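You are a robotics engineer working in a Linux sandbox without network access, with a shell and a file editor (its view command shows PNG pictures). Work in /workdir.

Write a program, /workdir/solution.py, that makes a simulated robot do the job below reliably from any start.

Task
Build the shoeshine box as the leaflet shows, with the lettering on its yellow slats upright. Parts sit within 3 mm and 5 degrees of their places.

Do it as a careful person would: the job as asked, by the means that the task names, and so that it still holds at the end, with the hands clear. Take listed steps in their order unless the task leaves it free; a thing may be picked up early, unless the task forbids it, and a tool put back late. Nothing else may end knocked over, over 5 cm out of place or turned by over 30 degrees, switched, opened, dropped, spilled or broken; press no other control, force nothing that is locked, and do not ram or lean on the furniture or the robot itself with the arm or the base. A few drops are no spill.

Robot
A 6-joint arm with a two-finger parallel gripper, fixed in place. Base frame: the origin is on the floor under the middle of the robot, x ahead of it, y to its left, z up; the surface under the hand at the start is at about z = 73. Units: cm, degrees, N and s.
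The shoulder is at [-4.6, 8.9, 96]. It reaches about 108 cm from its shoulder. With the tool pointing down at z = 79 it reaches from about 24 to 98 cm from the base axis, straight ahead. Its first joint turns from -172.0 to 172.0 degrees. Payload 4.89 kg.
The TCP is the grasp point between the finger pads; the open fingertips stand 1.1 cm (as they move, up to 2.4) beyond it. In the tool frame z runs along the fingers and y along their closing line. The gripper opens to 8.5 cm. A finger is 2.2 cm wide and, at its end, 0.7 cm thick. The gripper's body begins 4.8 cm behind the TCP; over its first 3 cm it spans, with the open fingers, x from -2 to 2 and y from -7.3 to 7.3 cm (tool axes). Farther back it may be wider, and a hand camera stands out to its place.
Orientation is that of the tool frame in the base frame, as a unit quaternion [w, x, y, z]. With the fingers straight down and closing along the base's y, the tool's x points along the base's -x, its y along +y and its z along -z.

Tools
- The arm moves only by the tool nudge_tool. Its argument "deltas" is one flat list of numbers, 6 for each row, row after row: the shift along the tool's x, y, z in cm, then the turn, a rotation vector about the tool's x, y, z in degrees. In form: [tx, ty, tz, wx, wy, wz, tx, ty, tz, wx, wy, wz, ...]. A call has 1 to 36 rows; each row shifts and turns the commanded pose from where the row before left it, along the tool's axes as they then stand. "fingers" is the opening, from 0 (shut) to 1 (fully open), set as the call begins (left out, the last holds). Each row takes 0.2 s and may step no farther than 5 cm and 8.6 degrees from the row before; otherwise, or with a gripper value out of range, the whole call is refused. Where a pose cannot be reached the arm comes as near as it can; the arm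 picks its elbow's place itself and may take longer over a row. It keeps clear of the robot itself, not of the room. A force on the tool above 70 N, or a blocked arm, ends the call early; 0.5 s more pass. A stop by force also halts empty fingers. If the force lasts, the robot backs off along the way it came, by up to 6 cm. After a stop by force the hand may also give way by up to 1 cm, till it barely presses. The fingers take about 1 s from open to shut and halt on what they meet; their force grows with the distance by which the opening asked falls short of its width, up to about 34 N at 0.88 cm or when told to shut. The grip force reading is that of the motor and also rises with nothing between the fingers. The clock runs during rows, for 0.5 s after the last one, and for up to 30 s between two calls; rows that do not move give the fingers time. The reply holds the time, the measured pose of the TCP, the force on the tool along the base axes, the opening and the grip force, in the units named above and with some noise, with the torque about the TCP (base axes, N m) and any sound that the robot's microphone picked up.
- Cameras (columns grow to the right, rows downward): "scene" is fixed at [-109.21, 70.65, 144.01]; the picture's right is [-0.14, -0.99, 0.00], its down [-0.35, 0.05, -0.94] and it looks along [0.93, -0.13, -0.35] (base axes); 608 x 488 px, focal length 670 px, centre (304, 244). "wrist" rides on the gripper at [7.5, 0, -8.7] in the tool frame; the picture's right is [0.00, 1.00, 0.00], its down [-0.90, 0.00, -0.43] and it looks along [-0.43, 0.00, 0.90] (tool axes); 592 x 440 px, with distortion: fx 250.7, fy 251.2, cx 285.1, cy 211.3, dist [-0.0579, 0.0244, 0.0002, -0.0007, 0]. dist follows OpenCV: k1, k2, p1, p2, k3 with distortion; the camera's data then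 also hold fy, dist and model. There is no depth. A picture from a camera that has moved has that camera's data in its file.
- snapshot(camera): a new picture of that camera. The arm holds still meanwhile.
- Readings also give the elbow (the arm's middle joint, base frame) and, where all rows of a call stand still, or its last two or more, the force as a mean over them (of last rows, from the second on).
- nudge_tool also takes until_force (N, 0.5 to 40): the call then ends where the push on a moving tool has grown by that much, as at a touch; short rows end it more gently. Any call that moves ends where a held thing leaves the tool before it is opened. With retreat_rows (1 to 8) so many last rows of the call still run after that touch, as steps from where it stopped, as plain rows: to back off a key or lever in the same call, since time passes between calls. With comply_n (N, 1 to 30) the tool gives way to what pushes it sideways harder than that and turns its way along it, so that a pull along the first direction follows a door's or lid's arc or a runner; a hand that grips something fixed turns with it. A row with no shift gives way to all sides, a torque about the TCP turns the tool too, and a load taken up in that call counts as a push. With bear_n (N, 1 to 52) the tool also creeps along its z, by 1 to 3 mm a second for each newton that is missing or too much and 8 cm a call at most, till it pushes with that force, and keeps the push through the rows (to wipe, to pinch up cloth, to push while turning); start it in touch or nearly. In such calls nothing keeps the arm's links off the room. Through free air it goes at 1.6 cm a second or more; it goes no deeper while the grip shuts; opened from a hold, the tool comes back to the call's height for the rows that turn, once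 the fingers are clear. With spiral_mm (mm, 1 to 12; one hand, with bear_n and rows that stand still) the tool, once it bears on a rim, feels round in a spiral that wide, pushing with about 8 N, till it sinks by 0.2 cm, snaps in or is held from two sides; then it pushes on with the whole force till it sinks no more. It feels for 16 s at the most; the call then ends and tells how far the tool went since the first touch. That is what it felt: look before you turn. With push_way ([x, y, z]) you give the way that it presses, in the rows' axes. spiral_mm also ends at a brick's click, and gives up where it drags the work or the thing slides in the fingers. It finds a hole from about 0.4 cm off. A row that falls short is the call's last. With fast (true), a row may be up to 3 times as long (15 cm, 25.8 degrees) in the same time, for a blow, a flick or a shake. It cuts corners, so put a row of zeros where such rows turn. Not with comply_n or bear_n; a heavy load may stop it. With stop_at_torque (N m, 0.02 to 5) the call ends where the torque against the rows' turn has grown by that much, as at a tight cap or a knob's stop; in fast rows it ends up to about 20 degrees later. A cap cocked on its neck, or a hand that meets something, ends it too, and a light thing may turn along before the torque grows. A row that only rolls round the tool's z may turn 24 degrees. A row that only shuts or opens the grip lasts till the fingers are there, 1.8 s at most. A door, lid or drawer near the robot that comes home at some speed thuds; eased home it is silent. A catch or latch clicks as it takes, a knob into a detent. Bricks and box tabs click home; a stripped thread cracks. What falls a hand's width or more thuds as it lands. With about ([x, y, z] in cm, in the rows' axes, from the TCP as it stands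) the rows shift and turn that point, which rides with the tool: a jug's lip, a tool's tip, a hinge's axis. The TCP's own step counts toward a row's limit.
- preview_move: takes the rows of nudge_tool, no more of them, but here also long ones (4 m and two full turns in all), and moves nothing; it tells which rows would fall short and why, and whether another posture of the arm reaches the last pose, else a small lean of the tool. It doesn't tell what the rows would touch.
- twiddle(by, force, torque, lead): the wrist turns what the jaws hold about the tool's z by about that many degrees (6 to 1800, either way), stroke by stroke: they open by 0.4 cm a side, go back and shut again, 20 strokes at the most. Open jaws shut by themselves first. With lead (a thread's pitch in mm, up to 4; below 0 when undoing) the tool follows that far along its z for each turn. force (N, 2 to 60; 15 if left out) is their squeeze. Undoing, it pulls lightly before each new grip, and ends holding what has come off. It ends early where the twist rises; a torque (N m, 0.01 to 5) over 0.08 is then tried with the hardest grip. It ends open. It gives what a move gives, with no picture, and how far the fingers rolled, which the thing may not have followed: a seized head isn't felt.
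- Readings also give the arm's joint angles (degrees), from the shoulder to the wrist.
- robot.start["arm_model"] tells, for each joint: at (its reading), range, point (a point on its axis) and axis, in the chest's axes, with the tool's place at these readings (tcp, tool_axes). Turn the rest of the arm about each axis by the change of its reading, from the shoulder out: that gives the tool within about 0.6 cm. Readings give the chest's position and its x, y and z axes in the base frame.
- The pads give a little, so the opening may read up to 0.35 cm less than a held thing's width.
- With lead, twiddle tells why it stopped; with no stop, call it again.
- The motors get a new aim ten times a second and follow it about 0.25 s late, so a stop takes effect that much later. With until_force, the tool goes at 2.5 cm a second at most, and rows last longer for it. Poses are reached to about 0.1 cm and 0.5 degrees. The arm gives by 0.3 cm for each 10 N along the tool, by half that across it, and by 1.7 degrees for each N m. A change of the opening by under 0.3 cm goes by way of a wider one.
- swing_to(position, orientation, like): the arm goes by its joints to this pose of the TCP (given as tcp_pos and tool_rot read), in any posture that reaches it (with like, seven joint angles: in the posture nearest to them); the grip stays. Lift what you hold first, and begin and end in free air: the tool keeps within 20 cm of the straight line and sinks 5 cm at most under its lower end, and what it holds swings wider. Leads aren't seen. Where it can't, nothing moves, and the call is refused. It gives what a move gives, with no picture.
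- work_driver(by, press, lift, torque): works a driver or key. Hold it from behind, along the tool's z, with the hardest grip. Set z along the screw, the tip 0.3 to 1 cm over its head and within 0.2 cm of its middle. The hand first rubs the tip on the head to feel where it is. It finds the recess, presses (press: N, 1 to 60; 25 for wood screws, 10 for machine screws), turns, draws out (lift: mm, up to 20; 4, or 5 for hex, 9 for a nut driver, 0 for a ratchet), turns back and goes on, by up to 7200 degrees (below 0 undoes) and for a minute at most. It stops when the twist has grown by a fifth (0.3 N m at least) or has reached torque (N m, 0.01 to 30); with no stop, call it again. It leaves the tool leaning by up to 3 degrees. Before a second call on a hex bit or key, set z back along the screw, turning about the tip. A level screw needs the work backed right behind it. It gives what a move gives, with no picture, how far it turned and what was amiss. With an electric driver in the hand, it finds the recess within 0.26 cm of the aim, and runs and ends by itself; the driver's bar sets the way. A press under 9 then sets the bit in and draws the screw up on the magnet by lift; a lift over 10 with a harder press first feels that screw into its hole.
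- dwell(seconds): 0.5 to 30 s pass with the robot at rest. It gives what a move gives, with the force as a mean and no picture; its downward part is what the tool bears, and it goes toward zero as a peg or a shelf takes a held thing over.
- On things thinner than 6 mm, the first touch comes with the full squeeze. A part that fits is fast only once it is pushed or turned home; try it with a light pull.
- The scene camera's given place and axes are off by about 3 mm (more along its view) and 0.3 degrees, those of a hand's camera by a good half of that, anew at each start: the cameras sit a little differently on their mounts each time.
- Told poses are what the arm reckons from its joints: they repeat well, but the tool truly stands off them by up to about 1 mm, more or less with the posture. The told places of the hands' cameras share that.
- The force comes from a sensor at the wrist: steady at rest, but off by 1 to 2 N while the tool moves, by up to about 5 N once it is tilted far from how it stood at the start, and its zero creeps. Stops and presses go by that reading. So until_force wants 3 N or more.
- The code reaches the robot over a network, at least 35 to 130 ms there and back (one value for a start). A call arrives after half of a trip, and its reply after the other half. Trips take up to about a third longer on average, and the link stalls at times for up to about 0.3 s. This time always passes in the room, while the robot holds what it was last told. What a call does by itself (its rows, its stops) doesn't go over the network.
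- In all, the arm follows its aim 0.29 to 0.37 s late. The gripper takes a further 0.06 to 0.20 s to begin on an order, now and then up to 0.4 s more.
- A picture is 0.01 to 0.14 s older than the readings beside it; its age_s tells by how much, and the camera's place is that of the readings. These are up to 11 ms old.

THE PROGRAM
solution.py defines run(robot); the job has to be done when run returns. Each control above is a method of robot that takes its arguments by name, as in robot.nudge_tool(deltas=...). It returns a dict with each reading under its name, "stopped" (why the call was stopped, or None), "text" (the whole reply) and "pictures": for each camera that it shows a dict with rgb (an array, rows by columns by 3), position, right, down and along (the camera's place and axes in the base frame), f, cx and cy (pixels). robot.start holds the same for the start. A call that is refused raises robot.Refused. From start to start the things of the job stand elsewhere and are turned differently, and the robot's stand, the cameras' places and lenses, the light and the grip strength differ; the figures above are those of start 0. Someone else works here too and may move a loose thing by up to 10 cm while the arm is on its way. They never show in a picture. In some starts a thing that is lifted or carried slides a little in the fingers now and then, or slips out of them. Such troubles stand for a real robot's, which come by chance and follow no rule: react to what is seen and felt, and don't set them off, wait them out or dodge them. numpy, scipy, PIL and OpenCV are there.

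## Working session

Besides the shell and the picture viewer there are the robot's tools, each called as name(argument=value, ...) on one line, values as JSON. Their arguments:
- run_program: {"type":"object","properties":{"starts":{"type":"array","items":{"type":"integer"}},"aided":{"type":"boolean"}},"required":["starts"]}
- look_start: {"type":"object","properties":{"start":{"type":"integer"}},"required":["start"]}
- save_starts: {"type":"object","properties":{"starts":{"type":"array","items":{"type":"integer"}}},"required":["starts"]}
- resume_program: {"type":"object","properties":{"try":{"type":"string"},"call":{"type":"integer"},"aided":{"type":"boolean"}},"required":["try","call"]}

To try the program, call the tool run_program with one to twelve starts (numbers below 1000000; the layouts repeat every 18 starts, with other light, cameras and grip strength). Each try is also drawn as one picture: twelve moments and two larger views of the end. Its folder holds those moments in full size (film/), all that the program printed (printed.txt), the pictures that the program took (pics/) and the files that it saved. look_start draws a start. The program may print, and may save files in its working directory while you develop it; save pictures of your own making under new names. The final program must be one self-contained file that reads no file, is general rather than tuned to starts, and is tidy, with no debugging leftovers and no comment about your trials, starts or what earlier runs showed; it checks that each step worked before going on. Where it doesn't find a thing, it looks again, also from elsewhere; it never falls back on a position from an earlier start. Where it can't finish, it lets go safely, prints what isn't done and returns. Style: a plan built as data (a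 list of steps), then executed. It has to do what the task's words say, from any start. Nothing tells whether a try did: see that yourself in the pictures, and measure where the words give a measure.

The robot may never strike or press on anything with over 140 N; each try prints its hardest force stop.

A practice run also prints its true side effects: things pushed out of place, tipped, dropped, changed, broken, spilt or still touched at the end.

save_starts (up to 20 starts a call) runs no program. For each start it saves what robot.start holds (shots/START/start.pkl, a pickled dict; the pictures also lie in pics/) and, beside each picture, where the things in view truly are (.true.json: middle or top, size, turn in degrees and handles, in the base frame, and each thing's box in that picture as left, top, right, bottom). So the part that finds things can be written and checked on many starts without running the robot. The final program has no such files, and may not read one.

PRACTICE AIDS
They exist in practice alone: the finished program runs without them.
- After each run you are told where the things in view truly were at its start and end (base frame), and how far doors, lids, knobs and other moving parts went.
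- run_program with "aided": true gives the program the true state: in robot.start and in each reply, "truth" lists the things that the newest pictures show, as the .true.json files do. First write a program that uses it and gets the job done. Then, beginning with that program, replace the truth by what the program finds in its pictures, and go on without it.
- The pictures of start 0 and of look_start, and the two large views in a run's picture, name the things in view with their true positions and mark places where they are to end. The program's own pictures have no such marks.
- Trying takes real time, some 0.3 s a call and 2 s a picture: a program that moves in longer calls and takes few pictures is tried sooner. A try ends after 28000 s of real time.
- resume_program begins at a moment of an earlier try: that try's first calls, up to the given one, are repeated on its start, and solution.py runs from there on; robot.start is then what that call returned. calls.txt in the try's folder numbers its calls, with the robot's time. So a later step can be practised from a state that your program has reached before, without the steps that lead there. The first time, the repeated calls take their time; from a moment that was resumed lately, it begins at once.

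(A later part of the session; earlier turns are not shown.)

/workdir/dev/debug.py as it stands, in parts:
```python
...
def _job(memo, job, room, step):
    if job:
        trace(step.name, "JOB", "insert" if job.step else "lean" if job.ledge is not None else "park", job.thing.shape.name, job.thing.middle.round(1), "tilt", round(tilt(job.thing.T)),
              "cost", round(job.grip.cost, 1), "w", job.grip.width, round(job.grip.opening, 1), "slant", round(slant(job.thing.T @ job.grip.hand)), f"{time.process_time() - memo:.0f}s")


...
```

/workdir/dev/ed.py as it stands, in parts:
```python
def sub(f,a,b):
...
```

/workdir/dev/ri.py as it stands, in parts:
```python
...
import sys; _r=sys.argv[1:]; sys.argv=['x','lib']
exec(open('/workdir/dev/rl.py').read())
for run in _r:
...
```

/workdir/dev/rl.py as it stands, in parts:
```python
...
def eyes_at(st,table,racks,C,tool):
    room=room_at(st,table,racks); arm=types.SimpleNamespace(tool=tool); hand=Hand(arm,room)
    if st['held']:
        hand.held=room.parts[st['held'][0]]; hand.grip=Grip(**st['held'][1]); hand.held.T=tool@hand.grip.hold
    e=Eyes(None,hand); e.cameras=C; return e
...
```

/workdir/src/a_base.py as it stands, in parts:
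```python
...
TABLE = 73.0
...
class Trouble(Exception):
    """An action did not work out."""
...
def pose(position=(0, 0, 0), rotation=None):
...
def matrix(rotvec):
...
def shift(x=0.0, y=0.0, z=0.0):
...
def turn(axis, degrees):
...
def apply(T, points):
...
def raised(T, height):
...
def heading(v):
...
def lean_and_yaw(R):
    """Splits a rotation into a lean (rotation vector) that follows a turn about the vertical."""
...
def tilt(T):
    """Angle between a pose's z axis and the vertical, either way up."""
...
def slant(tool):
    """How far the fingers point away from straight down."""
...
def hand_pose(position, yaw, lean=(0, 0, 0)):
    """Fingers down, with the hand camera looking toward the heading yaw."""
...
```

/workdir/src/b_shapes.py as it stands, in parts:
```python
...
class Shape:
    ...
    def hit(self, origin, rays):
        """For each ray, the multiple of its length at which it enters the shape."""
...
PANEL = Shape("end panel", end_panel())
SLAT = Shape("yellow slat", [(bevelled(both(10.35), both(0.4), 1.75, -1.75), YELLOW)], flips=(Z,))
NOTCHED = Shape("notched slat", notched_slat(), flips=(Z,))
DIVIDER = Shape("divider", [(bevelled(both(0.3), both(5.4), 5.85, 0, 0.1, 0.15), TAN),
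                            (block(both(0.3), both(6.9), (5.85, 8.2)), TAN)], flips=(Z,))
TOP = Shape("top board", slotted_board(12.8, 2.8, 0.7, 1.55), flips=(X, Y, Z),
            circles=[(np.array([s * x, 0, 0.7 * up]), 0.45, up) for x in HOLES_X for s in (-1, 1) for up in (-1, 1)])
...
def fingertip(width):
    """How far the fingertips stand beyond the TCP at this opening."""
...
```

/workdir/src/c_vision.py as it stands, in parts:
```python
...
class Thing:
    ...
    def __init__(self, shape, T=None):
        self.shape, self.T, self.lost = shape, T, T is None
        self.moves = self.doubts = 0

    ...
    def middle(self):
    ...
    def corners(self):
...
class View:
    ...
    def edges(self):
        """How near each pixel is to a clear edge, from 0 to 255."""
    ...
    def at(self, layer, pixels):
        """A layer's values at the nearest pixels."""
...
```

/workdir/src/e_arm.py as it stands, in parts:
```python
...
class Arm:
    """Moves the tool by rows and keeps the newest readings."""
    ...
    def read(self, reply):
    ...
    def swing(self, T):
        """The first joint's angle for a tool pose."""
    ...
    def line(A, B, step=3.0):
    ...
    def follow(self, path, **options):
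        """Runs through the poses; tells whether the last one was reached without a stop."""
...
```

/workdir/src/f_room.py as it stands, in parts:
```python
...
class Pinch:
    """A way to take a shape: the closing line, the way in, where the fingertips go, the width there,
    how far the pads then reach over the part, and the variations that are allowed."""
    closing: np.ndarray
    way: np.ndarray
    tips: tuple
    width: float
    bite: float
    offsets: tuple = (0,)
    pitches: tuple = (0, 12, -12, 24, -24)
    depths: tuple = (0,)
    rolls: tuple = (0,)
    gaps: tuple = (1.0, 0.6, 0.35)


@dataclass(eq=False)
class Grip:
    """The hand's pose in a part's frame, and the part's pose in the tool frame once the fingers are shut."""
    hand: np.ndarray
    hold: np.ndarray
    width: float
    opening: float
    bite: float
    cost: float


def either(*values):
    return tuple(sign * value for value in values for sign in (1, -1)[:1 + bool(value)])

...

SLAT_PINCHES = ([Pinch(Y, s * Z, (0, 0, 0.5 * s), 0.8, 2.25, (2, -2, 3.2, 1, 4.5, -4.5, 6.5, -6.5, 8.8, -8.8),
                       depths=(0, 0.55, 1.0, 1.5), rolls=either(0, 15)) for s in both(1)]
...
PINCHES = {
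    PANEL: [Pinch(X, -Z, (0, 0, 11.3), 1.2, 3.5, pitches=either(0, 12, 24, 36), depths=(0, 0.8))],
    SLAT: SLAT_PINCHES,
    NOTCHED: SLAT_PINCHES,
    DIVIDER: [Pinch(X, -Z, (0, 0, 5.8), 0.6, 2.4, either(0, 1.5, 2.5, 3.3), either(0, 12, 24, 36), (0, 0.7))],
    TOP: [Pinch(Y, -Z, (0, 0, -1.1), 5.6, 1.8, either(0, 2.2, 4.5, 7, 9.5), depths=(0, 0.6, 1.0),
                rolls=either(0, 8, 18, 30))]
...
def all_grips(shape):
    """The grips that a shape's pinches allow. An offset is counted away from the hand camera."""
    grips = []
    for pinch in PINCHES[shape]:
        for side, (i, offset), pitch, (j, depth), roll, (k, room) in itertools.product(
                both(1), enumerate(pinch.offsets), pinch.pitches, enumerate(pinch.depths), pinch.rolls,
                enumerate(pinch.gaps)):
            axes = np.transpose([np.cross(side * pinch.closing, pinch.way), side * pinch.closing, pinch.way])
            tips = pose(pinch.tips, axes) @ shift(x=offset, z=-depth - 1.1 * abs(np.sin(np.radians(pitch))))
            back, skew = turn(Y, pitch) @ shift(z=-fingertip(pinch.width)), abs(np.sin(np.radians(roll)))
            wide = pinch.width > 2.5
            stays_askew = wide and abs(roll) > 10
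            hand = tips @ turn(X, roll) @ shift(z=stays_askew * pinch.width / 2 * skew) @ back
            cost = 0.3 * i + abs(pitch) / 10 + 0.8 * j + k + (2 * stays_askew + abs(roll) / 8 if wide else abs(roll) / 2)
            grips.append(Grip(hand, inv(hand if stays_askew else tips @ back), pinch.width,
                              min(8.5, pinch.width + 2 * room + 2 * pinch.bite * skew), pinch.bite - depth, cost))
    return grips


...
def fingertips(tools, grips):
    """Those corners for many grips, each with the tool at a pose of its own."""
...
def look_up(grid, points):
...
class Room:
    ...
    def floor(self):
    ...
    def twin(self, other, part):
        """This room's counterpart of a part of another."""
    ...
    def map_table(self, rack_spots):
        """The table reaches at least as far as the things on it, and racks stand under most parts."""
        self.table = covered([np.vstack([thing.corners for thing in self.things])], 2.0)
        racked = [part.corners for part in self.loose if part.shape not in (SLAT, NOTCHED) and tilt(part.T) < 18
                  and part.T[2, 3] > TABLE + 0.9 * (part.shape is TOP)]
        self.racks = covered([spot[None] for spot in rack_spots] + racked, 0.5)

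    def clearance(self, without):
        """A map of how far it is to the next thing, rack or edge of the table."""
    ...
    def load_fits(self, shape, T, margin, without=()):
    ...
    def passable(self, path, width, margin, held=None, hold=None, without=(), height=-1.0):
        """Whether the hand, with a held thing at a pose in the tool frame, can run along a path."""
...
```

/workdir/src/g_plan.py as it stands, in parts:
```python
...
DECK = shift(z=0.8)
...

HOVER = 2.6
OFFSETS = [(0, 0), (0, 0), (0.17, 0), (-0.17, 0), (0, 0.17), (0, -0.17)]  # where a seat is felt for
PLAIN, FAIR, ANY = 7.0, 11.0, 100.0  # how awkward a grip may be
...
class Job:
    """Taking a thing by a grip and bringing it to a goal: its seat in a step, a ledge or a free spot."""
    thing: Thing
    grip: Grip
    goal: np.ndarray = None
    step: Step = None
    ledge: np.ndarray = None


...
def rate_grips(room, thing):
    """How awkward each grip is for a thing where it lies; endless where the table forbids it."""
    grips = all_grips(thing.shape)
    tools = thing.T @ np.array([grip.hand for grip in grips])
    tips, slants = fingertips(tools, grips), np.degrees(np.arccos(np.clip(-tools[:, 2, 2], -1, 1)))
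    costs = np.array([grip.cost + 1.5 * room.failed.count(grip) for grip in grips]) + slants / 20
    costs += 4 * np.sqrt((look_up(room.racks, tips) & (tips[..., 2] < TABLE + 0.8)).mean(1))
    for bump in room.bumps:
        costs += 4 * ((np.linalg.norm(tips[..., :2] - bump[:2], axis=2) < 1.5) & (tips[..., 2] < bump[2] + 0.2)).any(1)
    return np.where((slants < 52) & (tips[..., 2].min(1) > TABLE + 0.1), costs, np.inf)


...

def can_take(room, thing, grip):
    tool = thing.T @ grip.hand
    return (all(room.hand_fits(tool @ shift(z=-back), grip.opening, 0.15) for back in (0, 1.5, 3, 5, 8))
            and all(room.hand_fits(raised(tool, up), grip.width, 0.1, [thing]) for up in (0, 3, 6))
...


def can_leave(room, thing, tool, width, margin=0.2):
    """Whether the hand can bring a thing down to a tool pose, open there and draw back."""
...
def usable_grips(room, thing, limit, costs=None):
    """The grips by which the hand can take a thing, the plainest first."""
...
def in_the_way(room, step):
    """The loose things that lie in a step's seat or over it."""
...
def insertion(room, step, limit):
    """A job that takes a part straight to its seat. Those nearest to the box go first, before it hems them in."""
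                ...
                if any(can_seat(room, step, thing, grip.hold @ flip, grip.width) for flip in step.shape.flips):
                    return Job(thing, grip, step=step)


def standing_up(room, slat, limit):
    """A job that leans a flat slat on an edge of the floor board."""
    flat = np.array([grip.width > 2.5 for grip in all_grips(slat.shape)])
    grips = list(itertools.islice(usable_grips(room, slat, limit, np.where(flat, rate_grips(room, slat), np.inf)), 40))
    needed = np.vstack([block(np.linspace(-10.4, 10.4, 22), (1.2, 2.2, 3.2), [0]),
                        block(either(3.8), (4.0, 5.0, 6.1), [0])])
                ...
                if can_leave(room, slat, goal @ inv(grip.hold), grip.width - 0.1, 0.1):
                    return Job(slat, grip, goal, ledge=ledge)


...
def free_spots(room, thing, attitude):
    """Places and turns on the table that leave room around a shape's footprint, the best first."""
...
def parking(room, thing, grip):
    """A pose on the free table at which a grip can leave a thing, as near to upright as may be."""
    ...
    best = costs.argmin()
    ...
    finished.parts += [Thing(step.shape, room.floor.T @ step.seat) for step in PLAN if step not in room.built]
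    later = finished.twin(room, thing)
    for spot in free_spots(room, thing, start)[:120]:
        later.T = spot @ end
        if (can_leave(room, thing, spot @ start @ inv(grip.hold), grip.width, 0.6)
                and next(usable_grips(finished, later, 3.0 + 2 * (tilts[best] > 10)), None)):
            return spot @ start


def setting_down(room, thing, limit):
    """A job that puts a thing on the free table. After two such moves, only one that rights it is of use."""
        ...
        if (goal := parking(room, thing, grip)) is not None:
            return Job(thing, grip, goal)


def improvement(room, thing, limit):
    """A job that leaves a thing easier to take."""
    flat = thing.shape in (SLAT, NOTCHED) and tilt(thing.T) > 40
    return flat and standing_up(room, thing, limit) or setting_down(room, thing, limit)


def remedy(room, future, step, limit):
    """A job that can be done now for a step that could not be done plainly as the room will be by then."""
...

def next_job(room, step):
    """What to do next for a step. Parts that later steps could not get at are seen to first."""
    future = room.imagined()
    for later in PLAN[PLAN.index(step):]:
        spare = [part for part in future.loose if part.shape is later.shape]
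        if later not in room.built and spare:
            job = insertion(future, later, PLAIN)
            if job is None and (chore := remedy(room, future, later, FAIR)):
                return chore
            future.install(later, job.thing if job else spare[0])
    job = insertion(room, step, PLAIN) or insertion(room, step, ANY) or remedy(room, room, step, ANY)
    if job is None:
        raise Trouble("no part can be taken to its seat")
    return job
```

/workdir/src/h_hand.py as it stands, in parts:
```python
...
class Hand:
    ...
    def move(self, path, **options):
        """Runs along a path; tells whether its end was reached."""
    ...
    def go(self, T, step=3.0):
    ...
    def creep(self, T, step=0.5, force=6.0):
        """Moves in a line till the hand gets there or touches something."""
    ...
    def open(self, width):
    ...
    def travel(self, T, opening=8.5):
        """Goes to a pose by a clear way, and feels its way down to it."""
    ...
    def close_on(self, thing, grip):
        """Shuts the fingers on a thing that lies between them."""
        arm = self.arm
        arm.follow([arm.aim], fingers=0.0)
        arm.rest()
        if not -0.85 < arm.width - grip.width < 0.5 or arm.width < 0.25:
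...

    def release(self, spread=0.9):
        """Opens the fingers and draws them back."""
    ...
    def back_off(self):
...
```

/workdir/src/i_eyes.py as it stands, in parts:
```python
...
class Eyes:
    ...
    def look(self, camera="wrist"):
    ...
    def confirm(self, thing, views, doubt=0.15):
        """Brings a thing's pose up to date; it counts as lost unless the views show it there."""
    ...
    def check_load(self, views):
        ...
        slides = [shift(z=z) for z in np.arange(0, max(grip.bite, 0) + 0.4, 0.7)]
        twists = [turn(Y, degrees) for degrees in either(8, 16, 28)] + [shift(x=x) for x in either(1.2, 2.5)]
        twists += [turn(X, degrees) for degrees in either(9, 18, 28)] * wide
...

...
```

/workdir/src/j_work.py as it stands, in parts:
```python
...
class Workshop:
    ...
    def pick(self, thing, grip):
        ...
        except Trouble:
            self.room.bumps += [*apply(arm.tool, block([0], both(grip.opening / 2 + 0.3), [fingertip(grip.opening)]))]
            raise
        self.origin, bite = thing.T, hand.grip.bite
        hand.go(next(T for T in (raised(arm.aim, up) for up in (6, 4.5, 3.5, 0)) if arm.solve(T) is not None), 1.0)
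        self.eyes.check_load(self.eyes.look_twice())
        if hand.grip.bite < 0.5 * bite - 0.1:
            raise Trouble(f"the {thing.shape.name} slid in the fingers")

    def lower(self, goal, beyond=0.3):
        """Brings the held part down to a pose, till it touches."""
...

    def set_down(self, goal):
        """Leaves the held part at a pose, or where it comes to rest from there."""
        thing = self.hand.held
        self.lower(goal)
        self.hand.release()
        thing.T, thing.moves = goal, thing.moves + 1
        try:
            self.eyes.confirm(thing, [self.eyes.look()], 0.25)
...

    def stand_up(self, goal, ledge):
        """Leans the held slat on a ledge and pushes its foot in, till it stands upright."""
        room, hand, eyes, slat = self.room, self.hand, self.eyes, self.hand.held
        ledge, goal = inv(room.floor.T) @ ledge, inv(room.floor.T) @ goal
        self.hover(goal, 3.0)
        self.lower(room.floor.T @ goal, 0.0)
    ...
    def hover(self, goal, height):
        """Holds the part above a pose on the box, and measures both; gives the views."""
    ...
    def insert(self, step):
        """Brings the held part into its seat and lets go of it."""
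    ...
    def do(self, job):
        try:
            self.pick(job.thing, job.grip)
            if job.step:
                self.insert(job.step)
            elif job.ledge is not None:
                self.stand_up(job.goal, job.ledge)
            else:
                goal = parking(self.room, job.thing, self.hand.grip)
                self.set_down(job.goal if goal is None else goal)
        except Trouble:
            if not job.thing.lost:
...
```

```bash
cd /workdir && cat > /tmp/e8.py <<'EOF'
exec(open('dev/ed.py').read())
# grips
sub('f_room.py','''    how far the pads then reach over the part, and the variations that are allowed."""''','''    how far the pads then reach over the part, the variations that are allowed,
    and the hinge of a part that is to swing upright between the pads."""''')
sub('f_room.py','''    gaps: tuple = (1.0, 0.6, 0.35)
''','''    gaps: tuple = (1.0, 0.6, 0.35)
    hinge: tuple = None
''')
sub('f_room.py','''the part's pose in the tool frame once the fingers are shut."""''','''the part's pose in the tool frame once it is lifted."""''')
sub('f_room.py','''    cost: float


def either''','''    cost: float
    swings: bool


def either''')
sub('f_room.py','''SLAT_PINCHES = (''','''WIDE = 2.0  # a part that is pinched over more than this does not line up with the pads by itself
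SLAT_PINCHES = (''')
sub('f_room.py','''pitches=either(0, 12, 24, 36), depths=(0, 0.8))],
''','''pitches=either(0, 12, 24, 36), depths=(0, 0.8))]
    + [Pinch(Y, s * X, (0.5 * s, 0, 14.78), 3.0, 1.1, pitches=(0,), depths=(0, 0.15), rolls=either(0, 8),
             hinge=(-0.05 * s, 0, 14.15)) for s in both(1)],
''')
sub('f_room.py','''either(0, 12, 24, 36), (0, 0.7))],
''','''either(0, 12, 24, 36), (0, 0.7)),
              Pinch(X, Z, (0, 0, 2.4), 0.6, 2.4, either(0, 3.3), either(0, 24, 45))]
    + [Pinch(X, s * Y, (0, -3.2 * s, 4.1), 0.6, 2.2, either(0, 2.5), either(0, 24, 45)) for s in both(1)]
    + [Pinch(Z, s * X, (0.6 * s, y, 7.025), 2.35, 0.9, pitches=(0,), depths=(0, 0.25, 0.42), rolls=either(0, 8))
       for s in both(1) for y in both(6.8)],
''')
sub('f_room.py','''            wide = pinch.width > 2.5
''','''            wide = pinch.width > WIDE
''')
sub('f_room.py','''            grips.append(Grip(hand, inv(hand if stays_askew else tips @ back), pinch.width,
                              min(8.5, pinch.width + 2 * room + 2 * pinch.bite * skew), pinch.bite - depth, cost))
''','''            lifted = hand if stays_askew else tips @ back
            if pinch.hinge:
                lifted = pose(pinch.hinge) @ turn(np.cross(Z, pinch.way), 90) @ inv(pose(pinch.hinge)) @ lifted
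            grips.append(Grip(hand, inv(lifted), pinch.width, min(8.5, pinch.width + 2 * room + 2 * pinch.bite * skew),
                              pinch.bite - depth, cost, bool(pinch.hinge)))
''')
sub('f_room.py','''        racked = [part.corners for part in self.loose if part.shape not in (SLAT, NOTCHED) and tilt(part.T) < 18
                  and part.T[2, 3] > TABLE + 0.9 * (part.shape is TOP)]
''','''        racked = [part.middle + 0.7 * (part.corners - part.middle) for part in self.loose
                  if part.shape not in (SLAT, NOTCHED) and tilt(part.T) < 18
                  and part.T[2, 3] > TABLE + 0.9 * (part.shape is TOP)]
''')
sub('c_vision.py','self.moves = self.doubts = 0','self.moves = self.doubts = self.misses = 0')
sub('i_eyes.py','grip.width > 2.5','grip.width > WIDE')
sub('i_eyes.py','either(8, 16, 28)]','either(8, 16, 28, 42, 58, 75)]')
# plan
sub('g_plan.py','''    """Taking a thing by a grip and bringing it to a goal: its seat in a step, a ledge or a free spot."""
    thing: Thing
    grip: Grip
    goal: np.ndarray = None
    step: Step = None
    ledge: np.ndarray = None
''','''    """An action of the workshop on a thing, the grip by which that is taken first, and what the action is given."""
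    action: str
    thing: Thing
    grip: Grip
    given: tuple
''')
sub('g_plan.py','''HOVER = 2.6
''','''# A flat divider is laid with its ears on the notched slats; it swings down about these lines and hangs upright.
RAILS = [DECK @ turn(Z, side) @ shift(x, 0, 7.0) for x in (2.6, 2.0, 1.4) for side in (0, 180)]
BY_THE_EARS = shift(-0.3, 0, -5.85)

HOVER = 2.6
''')
sub('g_plan.py','tips[..., 2] < TABLE + 0.8)','tips[..., 2] < TABLE + 1.35)')
sub('g_plan.py','''def can_take(room, thing, grip):
    tool = thing.T @ grip.hand
''','''def swinging(thing, grip):
    """Tool poses that raise a lying part's top over its foot, till the part hangs straight under the hand."""
    foot, lean = pose(apply(thing.T, [0, 0, thing.shape.corners[:, 2].min()])), lean_and_yaw(thing.T)[0]
    hands = Arm.line(grip.hand, inv(grip.hold), 1.5)
    return [raised(foot, 1.2 * share) @ pose(rotation=matrix(-share * lean)) @ inv(foot) @ thing.T @ hand
            for share, hand in zip(np.linspace(0, 1, len(hands) + 1)[1:], hands)]


def can_take(room, thing, grip):
    tool = thing.T @ grip.hand
    if grip.swings and not room.passable(swinging(thing, grip)[::3], grip.width, 0.1, without=[thing]):
        return False
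''')
sub('g_plan.py','return Job(thing, grip, step=step)','return Job("insert", thing, grip, (step,))')
sub('g_plan.py','''    flat = np.array([grip.width > 2.5 for grip in all_grips(slat.shape)])
    grips = list(itertools.islice(usable_grips(room, slat, limit, np.where(flat, rate_grips(room, slat), np.inf)), 40))
''','''    grips = grips_across(room, slat, limit)
''')
sub('g_plan.py','''def standing_up(''','''def grips_across(room, thing, limit):
    """The plainest grips that take a flat thing by two of its edges."""
    costs = np.where([grip.width > WIDE for grip in all_grips(thing.shape)], rate_grips(room, thing), np.inf)
    return list(itertools.islice(usable_grips(room, thing, limit, costs), 40))


def standing_up(''')
sub('g_plan.py','''                    return Job(slat, grip, goal, ledge=ledge)
''','''                    return Job("stand_up", slat, grip, (inv(room.floor.T) @ goal, inv(room.floor.T) @ ledge))


def hanging_up(room, divider, limit):
    """A job that lays a flat divider on the notched slats."""
    ready = sum(step.shape is NOTCHED for step in room.built) == 2
    for grip in grips_across(room, divider, limit)[:8] if ready else []:
        for rail, slope, lift, flip in itertools.product(RAILS, (25, 35, 12), (0.3, 0.7, 1.1), DIVIDER.flips):
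            goal = raised(rail, lift) @ turn(Y, 90 - slope) @ BY_THE_EARS @ flip
            if (can_leave(room, divider, room.floor.T @ goal @ inv(grip.hold), grip.width)
                    and all(room.load_fits(DIVIDER, raised(room.floor.T @ goal, up), 0.2, [divider]) for up in range(3))):
                return Job("hang_up", divider, grip, (goal, rail @ BY_THE_EARS))
''')
sub('g_plan.py','''    later = finished.twin(room, thing)
    for spot in free_spots(room, thing, start)[:120]:
        later.T = spot @ end
        if (can_leave(room, thing, spot @ start @ inv(grip.hold), grip.width, 0.6)
                and next(usable_grips(finished, later, 3.0 + 2 * (tilts[best] > 10)), None)):
            return spot @ start
''','''    later, free = finished.twin(room, thing), room.clearance([thing])
    for spot in free_spots(room, thing, start)[:200]:
        later.T = spot @ end
        grips = itertools.islice(usable_grips(finished, later, 3.0 + 2 * (tilts[best] > 10)), 8)
        if can_leave(room, thing, spot @ start @ inv(grip.hold), grip.width, 0.6) and any(
                look_up(free, fingertips((later.T @ other.hand)[None], [other])).min() > 1.2 for other in grips):
            return spot @ start
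''')
sub('g_plan.py','return Job(thing, grip, goal)','return Job("park", thing, grip, (goal,))')
sub('g_plan.py','''    flat = thing.shape in (SLAT, NOTCHED) and tilt(thing.T) > 40
    return flat and standing_up(room, thing, limit) or setting_down(room, thing, limit)
''','''    righting = tilt(thing.T) > 40 and {SLAT: standing_up, NOTCHED: standing_up, DIVIDER: hanging_up}.get(thing.shape)
    return righting and righting(room, thing, limit) or setting_down(room, thing, limit)


def dragging(room, thing):
    """A job that draws a lying thing, by the fingertips on its top, to where there is more room round it."""
    eye = thing.middle + 30 * Z
    depth = thing.shape.hit(apply(inv(thing.T), eye), -thing.T[2:3, :3])[0]
    if depth == np.inf or tilt(thing.T) < 15 and thing.shape in (PANEL, SLAT, NOTCHED, DIVIDER):
        return None
    free, points = room.clearance([thing]), apply(thing.T, thing.shape.probes)
    ways = [length * turn(Z, yaw)[:3, 0] for length in (3, 5, 8, 12) for yaw in range(0, 360, 20)]

    def merit(way):
        crossed = np.mean([look_up(room.racks, points + share * way).mean() for share in (0.25, 0.5, 0.75, 1)])
        return np.quantile(look_up(free, points + way).clip(0, 4), (0, 0.15, 0.4)).mean() - 10 * crossed - np.hypot(*way[:2]) / 15

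    for way, yaw in itertools.product(sorted(ways, key=merit, reverse=True)[:24], (0, 180, 90, -90)):
        start = hand_pose(eye - (depth - fingertip(0.0)) * Z, heading(way) + yaw)
        moves = [pose(share * way + 0.3 * Z) for share in np.linspace(0, 1, 7)]
        if (all(room.load_fits(thing.shape, move @ thing.T, -0.1, [thing]) for move in moves[1:])
                and room.passable([raised(start, 5)] + [move @ start for move in moves], 0.0, 0.3, without=[thing])):
            return Job("drag", thing, None, (thing, start, way))
''')
sub('g_plan.py','''def next_job(room, step):
    """What to do next for a step. Parts that later steps could not get at are seen to first."""
    future''','''def foresight(room, step):
    """A job for a part that this step or a later one could not get at."""
    future''')
sub('g_plan.py','''    job = insertion(room, step, PLAIN) or insertion(room, step, ANY) or remedy(room, room, step, ANY)
    if job is None:
''','''

def next_job(room, step):
    """What to do next for a step. A part that the fingers cannot take, or keep missing, is drawn into the open."""
    job = (foresight(room, step) or insertion(room, step, PLAIN) or insertion(room, step, ANY)
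           or remedy(room, room, step, ANY))
    if job is None or job.thing.misses > 1:
        stuck = [job.thing] if job else in_the_way(room, step) or [part for part in room.loose if part.shape is step.shape]
        job = next(filter(None, (dragging(room, part) for part in stuck)), job)
    if job is None:
''')
# hand
sub('h_hand.py','''        """Shuts the fingers on a thing that lies between them."""
        arm = self.arm
        arm.follow([arm.aim], fingers=0.0)
''','''        """Shuts the fingers on a thing that lies between them; only lightly if it is to swing."""
        arm = self.arm
        arm.follow([arm.aim], fingers=(grip.width - 0.17) / 8.5 if grip.swings else 0.0)
''')
# work
sub('j_work.py','''[fingertip(grip.opening)]))]
            raise
        self.origin, bite = thing.T, hand.grip.bite
''','''[fingertip(grip.opening)]))]
            thing.misses += 1
            raise
        self.origin, bite, thing.misses = thing.T, hand.grip.bite, 0
        if grip.swings:
            if not hand.move(swinging(thing, grip)):
                raise Trouble(f"the {thing.shape.name} does not swing up")
            hand.move([arm.aim] * 5, fingers=0.0)
''')
sub('j_work.py','''    def set_down(self, goal):
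        """Leaves the held part at a pose, or where it comes to rest from there."""
        thing = self.hand.held
        self.lower(goal)
        self.hand.release()
        thing.T, thing.moves = goal, thing.moves + 1
''','''    def set_down(self, goal, rest=None):
        """Lets go of the held part at a pose, and checks whether it rests where it is meant to."""
        thing = self.hand.held
        self.lower(goal)
        self.hand.release()
        thing.T, thing.moves = goal if rest is None else rest, thing.moves + 1
''')
sub('j_work.py','''    def stand_up(self, goal, ledge):''','''    def park(self, goal):
        """Puts the held part on the free table, in the way that suits how it is held by now."""
        better = parking(self.room, self.hand.held, self.hand.grip)
        self.set_down(goal if better is None else better)

    def hang_up(self, goal, rest):
        """Lays the held divider on the notched slats, where it comes to hang upright."""
        self.hover(goal, 3.5)
        self.set_down(self.room.floor.T @ goal, self.room.floor.T @ rest)

    def drag(self, thing, start, way):
        """Rests the shut fingers lightly on a lying thing and draws it along the table."""
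        arm, hand = self.arm, self.hand
        hand.travel(raised(start, 5.0), 0.0)
        self.eyes.confirm(thing, [self.eyes.look()])
        if not (hand.creep(raised(start, 0.7)) and hand.creep(raised(start, -1.5), 0.1, 3.0)):
            hand.go(raised(arm.aim, -0.12))
            hand.creep(pose(way) @ arm.aim, 0.5, 15.0)
        hand.back_off()
        thing.T, thing.lost, thing.misses = pose(way) @ thing.T, True, 0

    def stand_up(self, goal, ledge):''')
sub('j_work.py','''        ledge, goal = inv(room.floor.T) @ ledge, inv(room.floor.T) @ goal
''','')
sub('j_work.py','''            self.pick(job.thing, job.grip)
            if job.step:
                self.insert(job.step)
            elif job.ledge is not None:
                self.stand_up(job.goal, job.ledge)
            else:
                goal = parking(self.room, job.thing, self.hand.grip)
                self.set_down(job.goal if goal is None else goal)
''','''            if job.grip:
                self.pick(job.thing, job.grip)
            getattr(self, job.action)(*job.given)
''')
sub('/workdir/dev/debug.py','''"insert" if job.step else "lean" if job.ledge is not None else "park", job.thing.shape.name, job.thing.middle.round(1), "tilt", round(tilt(job.thing.T)),
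              "cost", round(job.grip.cost, 1), "w", job.grip.width, round(job.grip.opening, 1), "slant", round(slant(job.thing.T @ job.grip.hand)), f''','''job.action, job.thing.shape.name, job.thing.middle.round(1), "tilt", round(tilt(job.thing.T)),
              *(("cost", round(job.grip.cost, 1), "w", job.grip.width, round(job.grip.opening, 1), "slant", round(slant(job.thing.T @ job.grip.hand))) if job.grip else (job.given[2],)), f''')
sub('/workdir/dev/rl.py',"Grip(**st['held'][1])","Grip(**{'swings':False,**st['held'][1]})")
EOF
python3 /tmp/e8.py; cat dev/t7.py; cat dev/t5.py
```

```text
__name__='x'
exec(open('/workdir/dev/t5.py').read())
def play2(room,step):
    out=[]
    for k in range(7):
        try: job=next_job(room,step)
        except Trouble as e: out.append('FAIL'); break
        th=job.thing; c=gs(room,job)
        if job.step: out.append(c); break
        th.moves+=1
        if job.ledge is not None: th.T=job.ledge@STOOD_UP@(np.eye(4) if job.goal[2,2]>0 else turn(X,180)); out.append(f'[lean {th.shape.name[:5]} {c} up {th.T[2,2]:.0f}]')
        else:
            up=topple(th.shape,job.goal[2,:3]); R=Rotation.align_vectors([Z],[job.goal[:3,:3]@up])[0].as_matrix()
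            m=apply(job.goal,th.shape.middle); T=pose(m,R)@pose(-m)@job.goal; th.T=th.shape.upmost(raised(T,TABLE-apply(T,th.shape.corners)[:,2].min()))
            out.append(f'[park {th.shape.name[:5]} {c} w{job.grip.width} {np.degrees(np.arccos(job.goal[2,2])):.0f}>{np.degrees(np.arccos(th.T[2,2])):.0f}]')
    else: out.append('LOOP')
    return out
seed=int(sys.argv[1]); rng=np.random.default_rng(seed)
for idx in map(int,sys.argv[2:]):
    step=PLAN[idx]; sh=step.shape
    ends=np.unique(ways_up(sh)[1].round(1)+0.0,axis=0); seen=[]
    for up in ends:
        up=topple(sh,unit(up))
        if any(np.linalg.norm(up-f[:3,:3]@o)<0.25 for o in seen for f in sh.flips+[np.diag([1,-1,1,1])]): continue
        seen.append(up)
        room=mkroom(seed)
        for s in PLAN[:idx]: room.install(s,next(p for p in room.loose if p.shape is s.shape))
        th=next(p for p in room.loose if p.shape is sh)
        for p in room.loose:
            if p.shape is sh and p is not th: p.lost=True
        att=on_table(sh,up); spots=free_spots(room,th,att); th.T=spots[rng.integers(min(len(spots),60))]@att; th.T=sh.upmost(th.T)
        t0=time.time(); print(sh.name,up.round(2),*play2(room,step),f'{time.time()-t0:.0f}s',flush=True)
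exec(open('/workdir/dev/lib.py').read()); exec(open('/workdir/dev/plot.py').read())
class R: pass
def mkroom(seed):
    r=R(); r.start=pickle.load(open(f'/workdir/shots/{seed%18}/start.pkl','rb'))
    room=Room(Arm(r)); things,racks=det(seed)
    room.parts=[t for t in things if t.shape is not LEAFLET]; room.leaflet=[t for t in things if t.shape is LEAFLET][0]
    for t in room.parts: t.T=max((t.T@f for f in t.shape.flips),key=lambda T:round(T[2,2],1))
    room.map_table(racks); return room
def gs(room,job):
    g=job.grip; return f"{rate_grips(room,job.thing)[all_grips(job.thing.shape).index(g)]:.1f}"
def play(room,steps,out,extra):
    for step in steps:
        for k in range(7):
            try: job=next_job(room,step)
            except Trouble as e: out.append(f'FAIL {step.name}'); return
            th=job.thing; tool=th.T@job.grip.hand; c=gs(room,job)
            if job.step:
                hold=next(job.grip.hold@f for f in step.shape.flips if can_seat(room,step,th,job.grip.hold@f,job.grip.width))
                goal=raised(room.floor.T@step.seat@step.way[0],HOVER)@inv(hold)
            else: goal=raised(job.goal,3)@inv(job.grip.hold)
            try: room.route(raised(tool,3.5),goal,[job.grip.width]*2,th,job.grip.hold)
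            except Trouble: out.append('NOROUTE')
            if job.step:
                room.install(step,th); out.append(c); break
            th.moves+=1
            if job.ledge is not None: th.T=job.ledge@STOOD_UP; out.append(f'[lean {th.shape.name} {c} at {apply(inv(room.floor.T),job.ledge[:3,3]).round()[:2]}]')
            else: th.T=job.goal; out.append(f'[park {th.shape.name} {c} tilt {tilt(th.T):.0f}]')
            extra.append(Thing(th.shape,th.T))
        else: out.append('LOOP'); return
if __name__=='__main__':
  for seed in map(int,sys.argv[1:]):
    room=mkroom(seed); t0=time.time(); out=[]; extra=[]; first=[Thing(t.shape,t.T) for t in room.things]
    play(room,PLAN,out,extra)
    print(seed,f'{time.time()-t0:.0f}s',*out,flush=True)
    j,i=np.nonzero(room.racks|(~room.table&ndimage.binary_dilation(room.table)))
    cv2.imwrite(f'/workdir/v/p{seed}.png',top(first,np.c_[LOW+CELL*np.c_[i,j],0*i],extra,label=str(seed)))
```

```bash
cd /workdir && wc -l src/*.py && cat src/a_base.py src/b_shapes.py
```

```text
   100 src/a_base.py
   198 src/b_shapes.py
   399 src/c_vision.py
   171 src/d_scene.py
   141 src/e_arm.py
   258 src/f_room.py
   345 src/g_plan.py
   105 src/h_hand.py
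   248 src/i_eyes.py
   259 src/j_work.py
  2224 total
"""Builds the shoeshine box of the leaflet. Lengths are in cm, poses are 4 x 4 matrices."""
import copy
import functools
import itertools
from dataclasses import dataclass, replace

import cv2
import numpy as np
from numpy.linalg import inv
from scipy import ndimage
from scipy.spatial import ConvexHull
from scipy.spatial.transform import Rotation

TABLE = 73.0
LOW, HIGH, CELL = np.array([-30.0, -15.0]), np.array([110.0, 110.0]), 0.5  # the mapped area and its grain
X, Y, Z = np.eye(3)


class Trouble(Exception):
    """An action did not work out."""


def note(*words):
    print(*words, flush=True)


# ---------------------------------------------------------------- poses

def pose(position=(0, 0, 0), rotation=None):
    T = np.eye(4)
    T[:3, 3] = position
    if rotation is not None:
        T[:3, :3] = rotation
    return T


def matrix(rotvec):
    return cv2.Rodrigues(np.array(rotvec, float))[0]


def rotvec(R):
    return Rotation.from_matrix(R[:3, :3]).as_rotvec()


def shift(x=0.0, y=0.0, z=0.0):
    return pose((x, y, z))


def turn(axis, degrees):
    return pose(rotation=matrix(np.asarray(axis) * np.radians(degrees)))


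def apply(T, points):
    return np.asarray(points) @ T[:3, :3].T + T[:3, 3]


def raised(T, height):
    return shift(z=height) @ T


def unit(v):
    return v / (np.linalg.norm(v, axis=-1, keepdims=True) + 1e-12)


def wrap(degrees):
    return (degrees + 180.0) % 360.0 - 180.0


def heading(v):
    return float(np.degrees(np.arctan2(v[1], v[0])))


def gap(A, B):
    """Distance and angle between two poses."""
    return np.linalg.norm(A[:3, 3] - B[:3, 3]), np.degrees(np.linalg.norm(rotvec(inv(A) @ B)))


def lean_and_yaw(R):
    """Splits a rotation into a lean (rotation vector) that follows a turn about the vertical."""
    axis = np.cross(Z, R[:3, 2])
    lean = unit(axis) * np.arctan2(np.linalg.norm(axis), R[2, 2])
    return lean, heading(matrix(-lean) @ R[:3, 0])


def tilt(T):
    """Angle between a pose's z axis and the vertical, either way up."""
    return float(np.degrees(np.arccos(min(1.0, abs(T[2, 2])))))


def slant(tool):
    """How far the fingers point away from straight down."""
    return float(np.degrees(np.arccos(np.clip(-tool[2, 2], -1, 1))))


DOWN = turn(Y, 180)


def hand_pose(position, yaw, lean=(0, 0, 0)):
    """Fingers down, with the hand camera looking toward the heading yaw."""
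    return pose(position, matrix(lean)) @ turn(Z, yaw) @ DOWN


# ---------------------------------------------------------------- shapes

class Shape:
    """A union of convex solids, each given as (corners, colour), sampled along its edges and faces."""

    def __init__(self, name, solids, circles=(), flips=(), spacing=0.4):
        self.name = name
        self.flips = [np.eye(4)] + [turn(axis, 180) for axis in flips]
        self.hulls = [ConvexHull(np.array(corners, float)) for corners, _ in solids]
        self.colours = [colour for _, colour in solids]
        self.solids = [hull.points[hull.vertices] for hull in self.hulls]
        planes = [np.unique(hull.equations.round(5), axis=0) for hull in self.hulls]
        most = max(map(len, planes))
        self.planes = np.array([np.resize(p, (most, 4)) for p in planes], np.float32)
        self.corners = np.vstack(self.solids)
        self.middle, self.half = (self.corners.min(0) + self.corners.max(0)) / 2, np.ptp(self.corners, axis=0) / 2
        self.radius = np.linalg.norm(self.corners - self.middle, axis=1).max()
        self.sample_edges(circles, spacing)
        self.sample_faces(1.5 * spacing)
        points = np.vstack([self.corners, self.edge, self.skin[::3]])
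        self.probes = points[np.unique(np.floor(points / (1.3 * spacing)), axis=0, return_index=True)[1]]
        self.probes = np.unique(np.vstack([self.corners, self.probes]), axis=0)

    def distance(self, points):
        """How far points lie outside the shape; below zero inside."""
        points = np.asarray(points, np.float32)
        return (self.planes[..., :3] @ points.T + self.planes[..., 3:]).max(1).min(0)

    def upmost(self, T):
        """Of the poses that look the same as this one, the one that is most nearly upright."""
        return max((T @ flip for flip in self.flips), key=lambda T: round(T[2, 2], 1))

    def nearest(self, points, limit):
        """The least distance of any of the points, up to a limit."""
        points = points[(np.abs(points - self.middle) < self.half + limit).all(1)]
        return min(limit, self.distance(points).min()) if len(points) else limit

    def hit(self, origin, rays):
        """For each ray, the multiple of its length at which it enters the shape."""
        result = np.full(len(rays), np.inf)
        near = np.linalg.norm(np.cross(unit(rays), self.middle - origin), axis=1) < self.radius
        if near.any():
            rate = self.planes[..., :3] @ rays[near].T.astype(np.float32)
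            rate[np.abs(rate) < 1e-7] = 1e-7
            t = -(self.planes[..., :3] @ origin.astype(np.float32) + self.planes[..., 3])[..., None] / rate
            enter, leave = np.where(rate < 0, t, -np.inf).max(1), np.where(rate > 0, t, np.inf).min(1)
            result[near] = np.where((enter < leave) & (enter > 0), enter, np.inf).min(0)
        return result

    def sample_edges(self, circles, spacing):
        rows = []
        for hull, colour in zip(self.hulls, self.colours):
            for i, face in enumerate(hull.simplices):
                for k, j in enumerate(hull.neighbors[i]):
                    n1, n2 = hull.equations[i, :3], hull.equations[j, :3]
                    if i < j and n1 @ n2 < 0.999:
                        a, b = hull.points[np.delete(face, k)]
                        count = int(round(np.linalg.norm(b - a) / spacing))
                        rows += [[*a + (b - a) * (s + 0.5) / count, *unit(b - a), *n1, *n2, colour]
                                 for s in range(count)]
        rows = np.array(rows)
        point, n1, n2 = rows[:, :3], rows[:, 6:9], rows[:, 9:12]
        bare = [self.distance(point + 0.03 * a - 0.01 * unit(b - a * (a * b).sum(1)[:, None])) > 0
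                for a, b in ((n1, n2), (n2, n1))]
        rows = [*rows[bare[0] & bare[1]]]
        for centre, radius, up in circles:
            for angle in np.arange(12) * np.pi / 6:
                out = np.array([np.cos(angle), np.sin(angle), 0])
                rows.append([*centre + radius * out, *np.cross(Z, out), *up * Z, *-out, self.colours[0]])
        rows = np.array(rows)
        self.edge, self.edge_way = rows[:, :3], rows[:, 3:6]
        self.edge_normals, self.edge_colour = rows[:, 6:12].reshape(-1, 2, 3), rows[:, 12].astype(int)

    def sample_faces(self, spacing):
        rows, rng = [], np.random.default_rng(0)
        for hull, colour in zip(self.hulls, self.colours):
            for face, plane in zip(hull.simplices, hull.equations):
                a, b, c = hull.points[face]
                count = np.linalg.norm(np.cross(b - a, c - a)) / 2 / spacing ** 2
                rows += [[*p, *plane[:3], colour]
                         for p in rng.dirichlet([1, 1, 1], int(count + rng.random())) @ [a, b, c]]
        rows = np.array(rows)
        rows = rng.permutation(rows[self.distance(rows[:, :3] + 0.03 * rows[:, 3:6]) > 0])
        self.skin, self.skin_normal, self.skin_colour = rows[:, :3], rows[:, 3:6], rows[:, 6].astype(int)


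def block(xs, ys, zs):
    return np.array(list(itertools.product(xs, ys, zs)), float)


def both(half):
    return -half, half


def mirrored(outline):
    return list(outline) + [(a, -b) for a, b in outline]


def slab(outline, zs):
    return [(x, y, z) for x, y in outline for z in zs]


def bevelled(xs, ys, root, tip, bevel=0.13, length=0.2):
    """A block that narrows at its tip."""
    inset = np.array([bevel, -bevel])
    neck = tip - np.sign(tip - root) * length
    return np.vstack([block(xs, ys, (root, neck)), block(xs + inset, ys + inset, [tip])])


def slotted_board(half_x, half_y, half_z, half_slot):
    zs = both(half_z)
    solids = [block(both(SLOT_X - 0.65), both(half_slot), zs)]
    for s in (-1, 1):
        solids.append(block(both(half_x), (s * half_slot, s * half_y), zs))
        solids.append(block((s * (SLOT_X + 0.65), s * half_x), both(half_slot), zs))
    return [(solid, BROWN) for solid in solids]


def end_panel():
    gable = [(x, s * y, z) for x in both(0.6) for s in (-1, 1) for y, z in ((7.4, 0), (7.4, 7.5), (2.8, 13.5))]
    ribs = [bevelled((0.6, 1.4), (y - 0.45, y + 0.45), 0, 7.3) for y in (-6.95, -5.15, 5.15, 6.95)]
    tenons = [bevelled(both(0.6), both(3.0), 0, -1.3), bevelled(both(0.6), both(1.5), 13.5, 14.8, 0.18, 0.28)]
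    return [(gable, BLUE)] + [(solid, TAN) for solid in tenons + ribs]


def notched_slat():
    teeth = [(-10.35, -5.35), (-4.65, -0.35), (0.35, 4.65), (5.35, 10.35)]
    bar = bevelled(both(10.35), both(0.4), 0.55, -1.75)
    return [(bar, RED)] + [(bevelled(xs, both(0.4), 0.55, 1.75), RED) for xs in teeth]


def tread(outline, height, pegs):
    outline = np.array(mirrored(outline))
    rubber = outline * (1 - 0.24 / outline.max(0))
    ring = [(np.cos(a), np.sin(a)) for a in np.arange(8) * np.pi / 4]
    peg = np.array(slab(0.4 * np.array(ring), (0, -0.85)) + slab(0.27 * np.array(ring), [-1.1]))
    solids = [(slab(outline, (0, height)), TAN), (slab(rubber, (height, height + 0.3)), DARK)]
    return solids + [(peg + x * X, TAN) for x in pegs]


BLUE, RED, YELLOW, BROWN, TAN, PAPER, DARK = range(7)
SLOT_X, GROOVE_Y, NOTCH_X, HOLES_X = 11.0, 6.05, 5.0, (4.0, 7.6)

FLOOR = Shape("floor board", slotted_board(13.5, 8.2, 0.8, 3.05), flips=(Z,))
PANEL = Shape("end panel", end_panel())
SLAT = Shape("yellow slat", [(bevelled(both(10.35), both(0.4), 1.75, -1.75), YELLOW)], flips=(Z,))
NOTCHED = Shape("notched slat", notched_slat(), flips=(Z,))
DIVIDER = Shape("divider", [(bevelled(both(0.3), both(5.4), 5.85, 0, 0.1, 0.15), TAN),
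                            (block(both(0.3), both(6.9), (5.85, 8.2)), TAN)], flips=(Z,))
TOP = Shape("top board", slotted_board(12.8, 2.8, 0.7, 1.55), flips=(X, Y, Z),
            circles=[(np.array([s * x, 0, 0.7 * up]), 0.45, up) for x in HOLES_X for s in (-1, 1) for up in (-1, 1)])
SOLE = Shape("sole tread", tread([(-5.35, 1.9), (-5.05, 2.25), (-0.35, 2.85), (3.6, 2.25), (4.5, 1.85),
                                  (5.15, 1.1), (5.35, 0.4)], 1.0, (-2.6, 1.0)), spacing=0.25)
HEEL = Shape("heel tread", tread([(-3.7, 1.3), (-3.5, 1.95), (-3.0, 2.4), (-2.3, 2.55), (3.35, 2.35),
                                  (3.7, 2.0)], 1.6, (-0.9, 2.7)), spacing=0.25)
LEAFLET = Shape("leaflet", [([(x, y, z) for x in both(21.0) for y, z in ((0, 0), (12.3, 26.5), (19.3, 0))], PAPER)],
                spacing=1.2)
LETTERING = ("  ######  ###  ###   ######  ######       ######  ###  ###  ##  ###  ###  ###### ",
             " ###  ##  ###  ###  ###  ##  ###         ###  ##  ###  ###  ##  #### ###  ###    ",
             "  ###     ########  ##   ##  ###          ####    ########  ##  ########  ###    ",
             "    ###   ########  ##   ##  #####          ####  ########  ##  ########  #####  ",
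             "     #### ###  ###  ##   ##  ###              ### ###  ###  ##  ########  ###    ",
             " ###  ### ###  ###  ###  ##  ###         ###  ### ###  ###  ##  ### ####  ###    ",
             "  ######  ###  ###   #####   ######       ######  ###  ###  ##  ###  ###  ###### ")


def fingertip(width):
    """How far the fingertips stand beyond the TCP at this opening."""
    return -3.27 + np.sqrt(5.715 ** 2 - (width / 2 - 0.48) ** 2)


def hand_shape(width):
    """The gripper at an opening, with its camera, in the tool frame."""
    return hand_at(round(min(max(float(width), 0.0), 8.5), 1))


@functools.cache
def hand_at(width):
    def link(half_x, *joints):
        return [(x, y + 0.6 * dy, z + 0.6 * dz) for x in both(half_x) for y, z in joints
                for dy, dz in ((1, 0), (0.7, 0.7), (0, 1), (-0.7, 0.7), (-1, 0), (0, -1), (0.7, -0.7))]

    tip, w = fingertip(width), width / 2
    elbow = 5.6 + 0.9 * np.sqrt(width / 8.5), -6.3 - 2.3 * width / 8.5
    finger = [block(both(1.1), (w, w + 0.65), (tip - 3.75, tip)),
              block(both(0.8), (w + 0.6, w + 1.3), (tip - 4.0, tip - 0.65)),
              link(1.35, (w + 0.75, tip - 4.3), (w + 2.4, tip - 4.9)),
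              link(1.95, (w + 0.75, tip - 4.9), (1.27, -7.5)),
              link(1.35, (w + 2.4, tip - 4.9), elbow, (3.5, -9.5))]
    ring = [(3.8 * np.cos(a), 3.8 * np.sin(a)) for a in np.arange(12) * np.pi / 6]
    solids = [np.multiply(solid, (1, s, 1)) for s in both(1) for solid in finger]
    solids += [np.vstack([block(both(1.5), both(2.2), [-4.85]), block(both(1.5), both(4.2), (-8.2, -10.2))]),
               slab(ring, (-10.2, -19.0)), block((-5.5, -3.3), both(1.3), (-12.0, -8.2)),
               [(x, y, z) for y in both(1.3) for x, z in ((6.35, -9.4), (8.75, -8.3), (9.75, -10.5), (7.4, -11.6))],
               [(x, y, z) for y in both(0.6) for x, z in ((3.7, -12.6), (3.7, -11.6), (6.8, -10.3), (7.2, -11.1))]]
    return Shape("hand", [(solid, DARK) for solid in solids], spacing=0.8)
```

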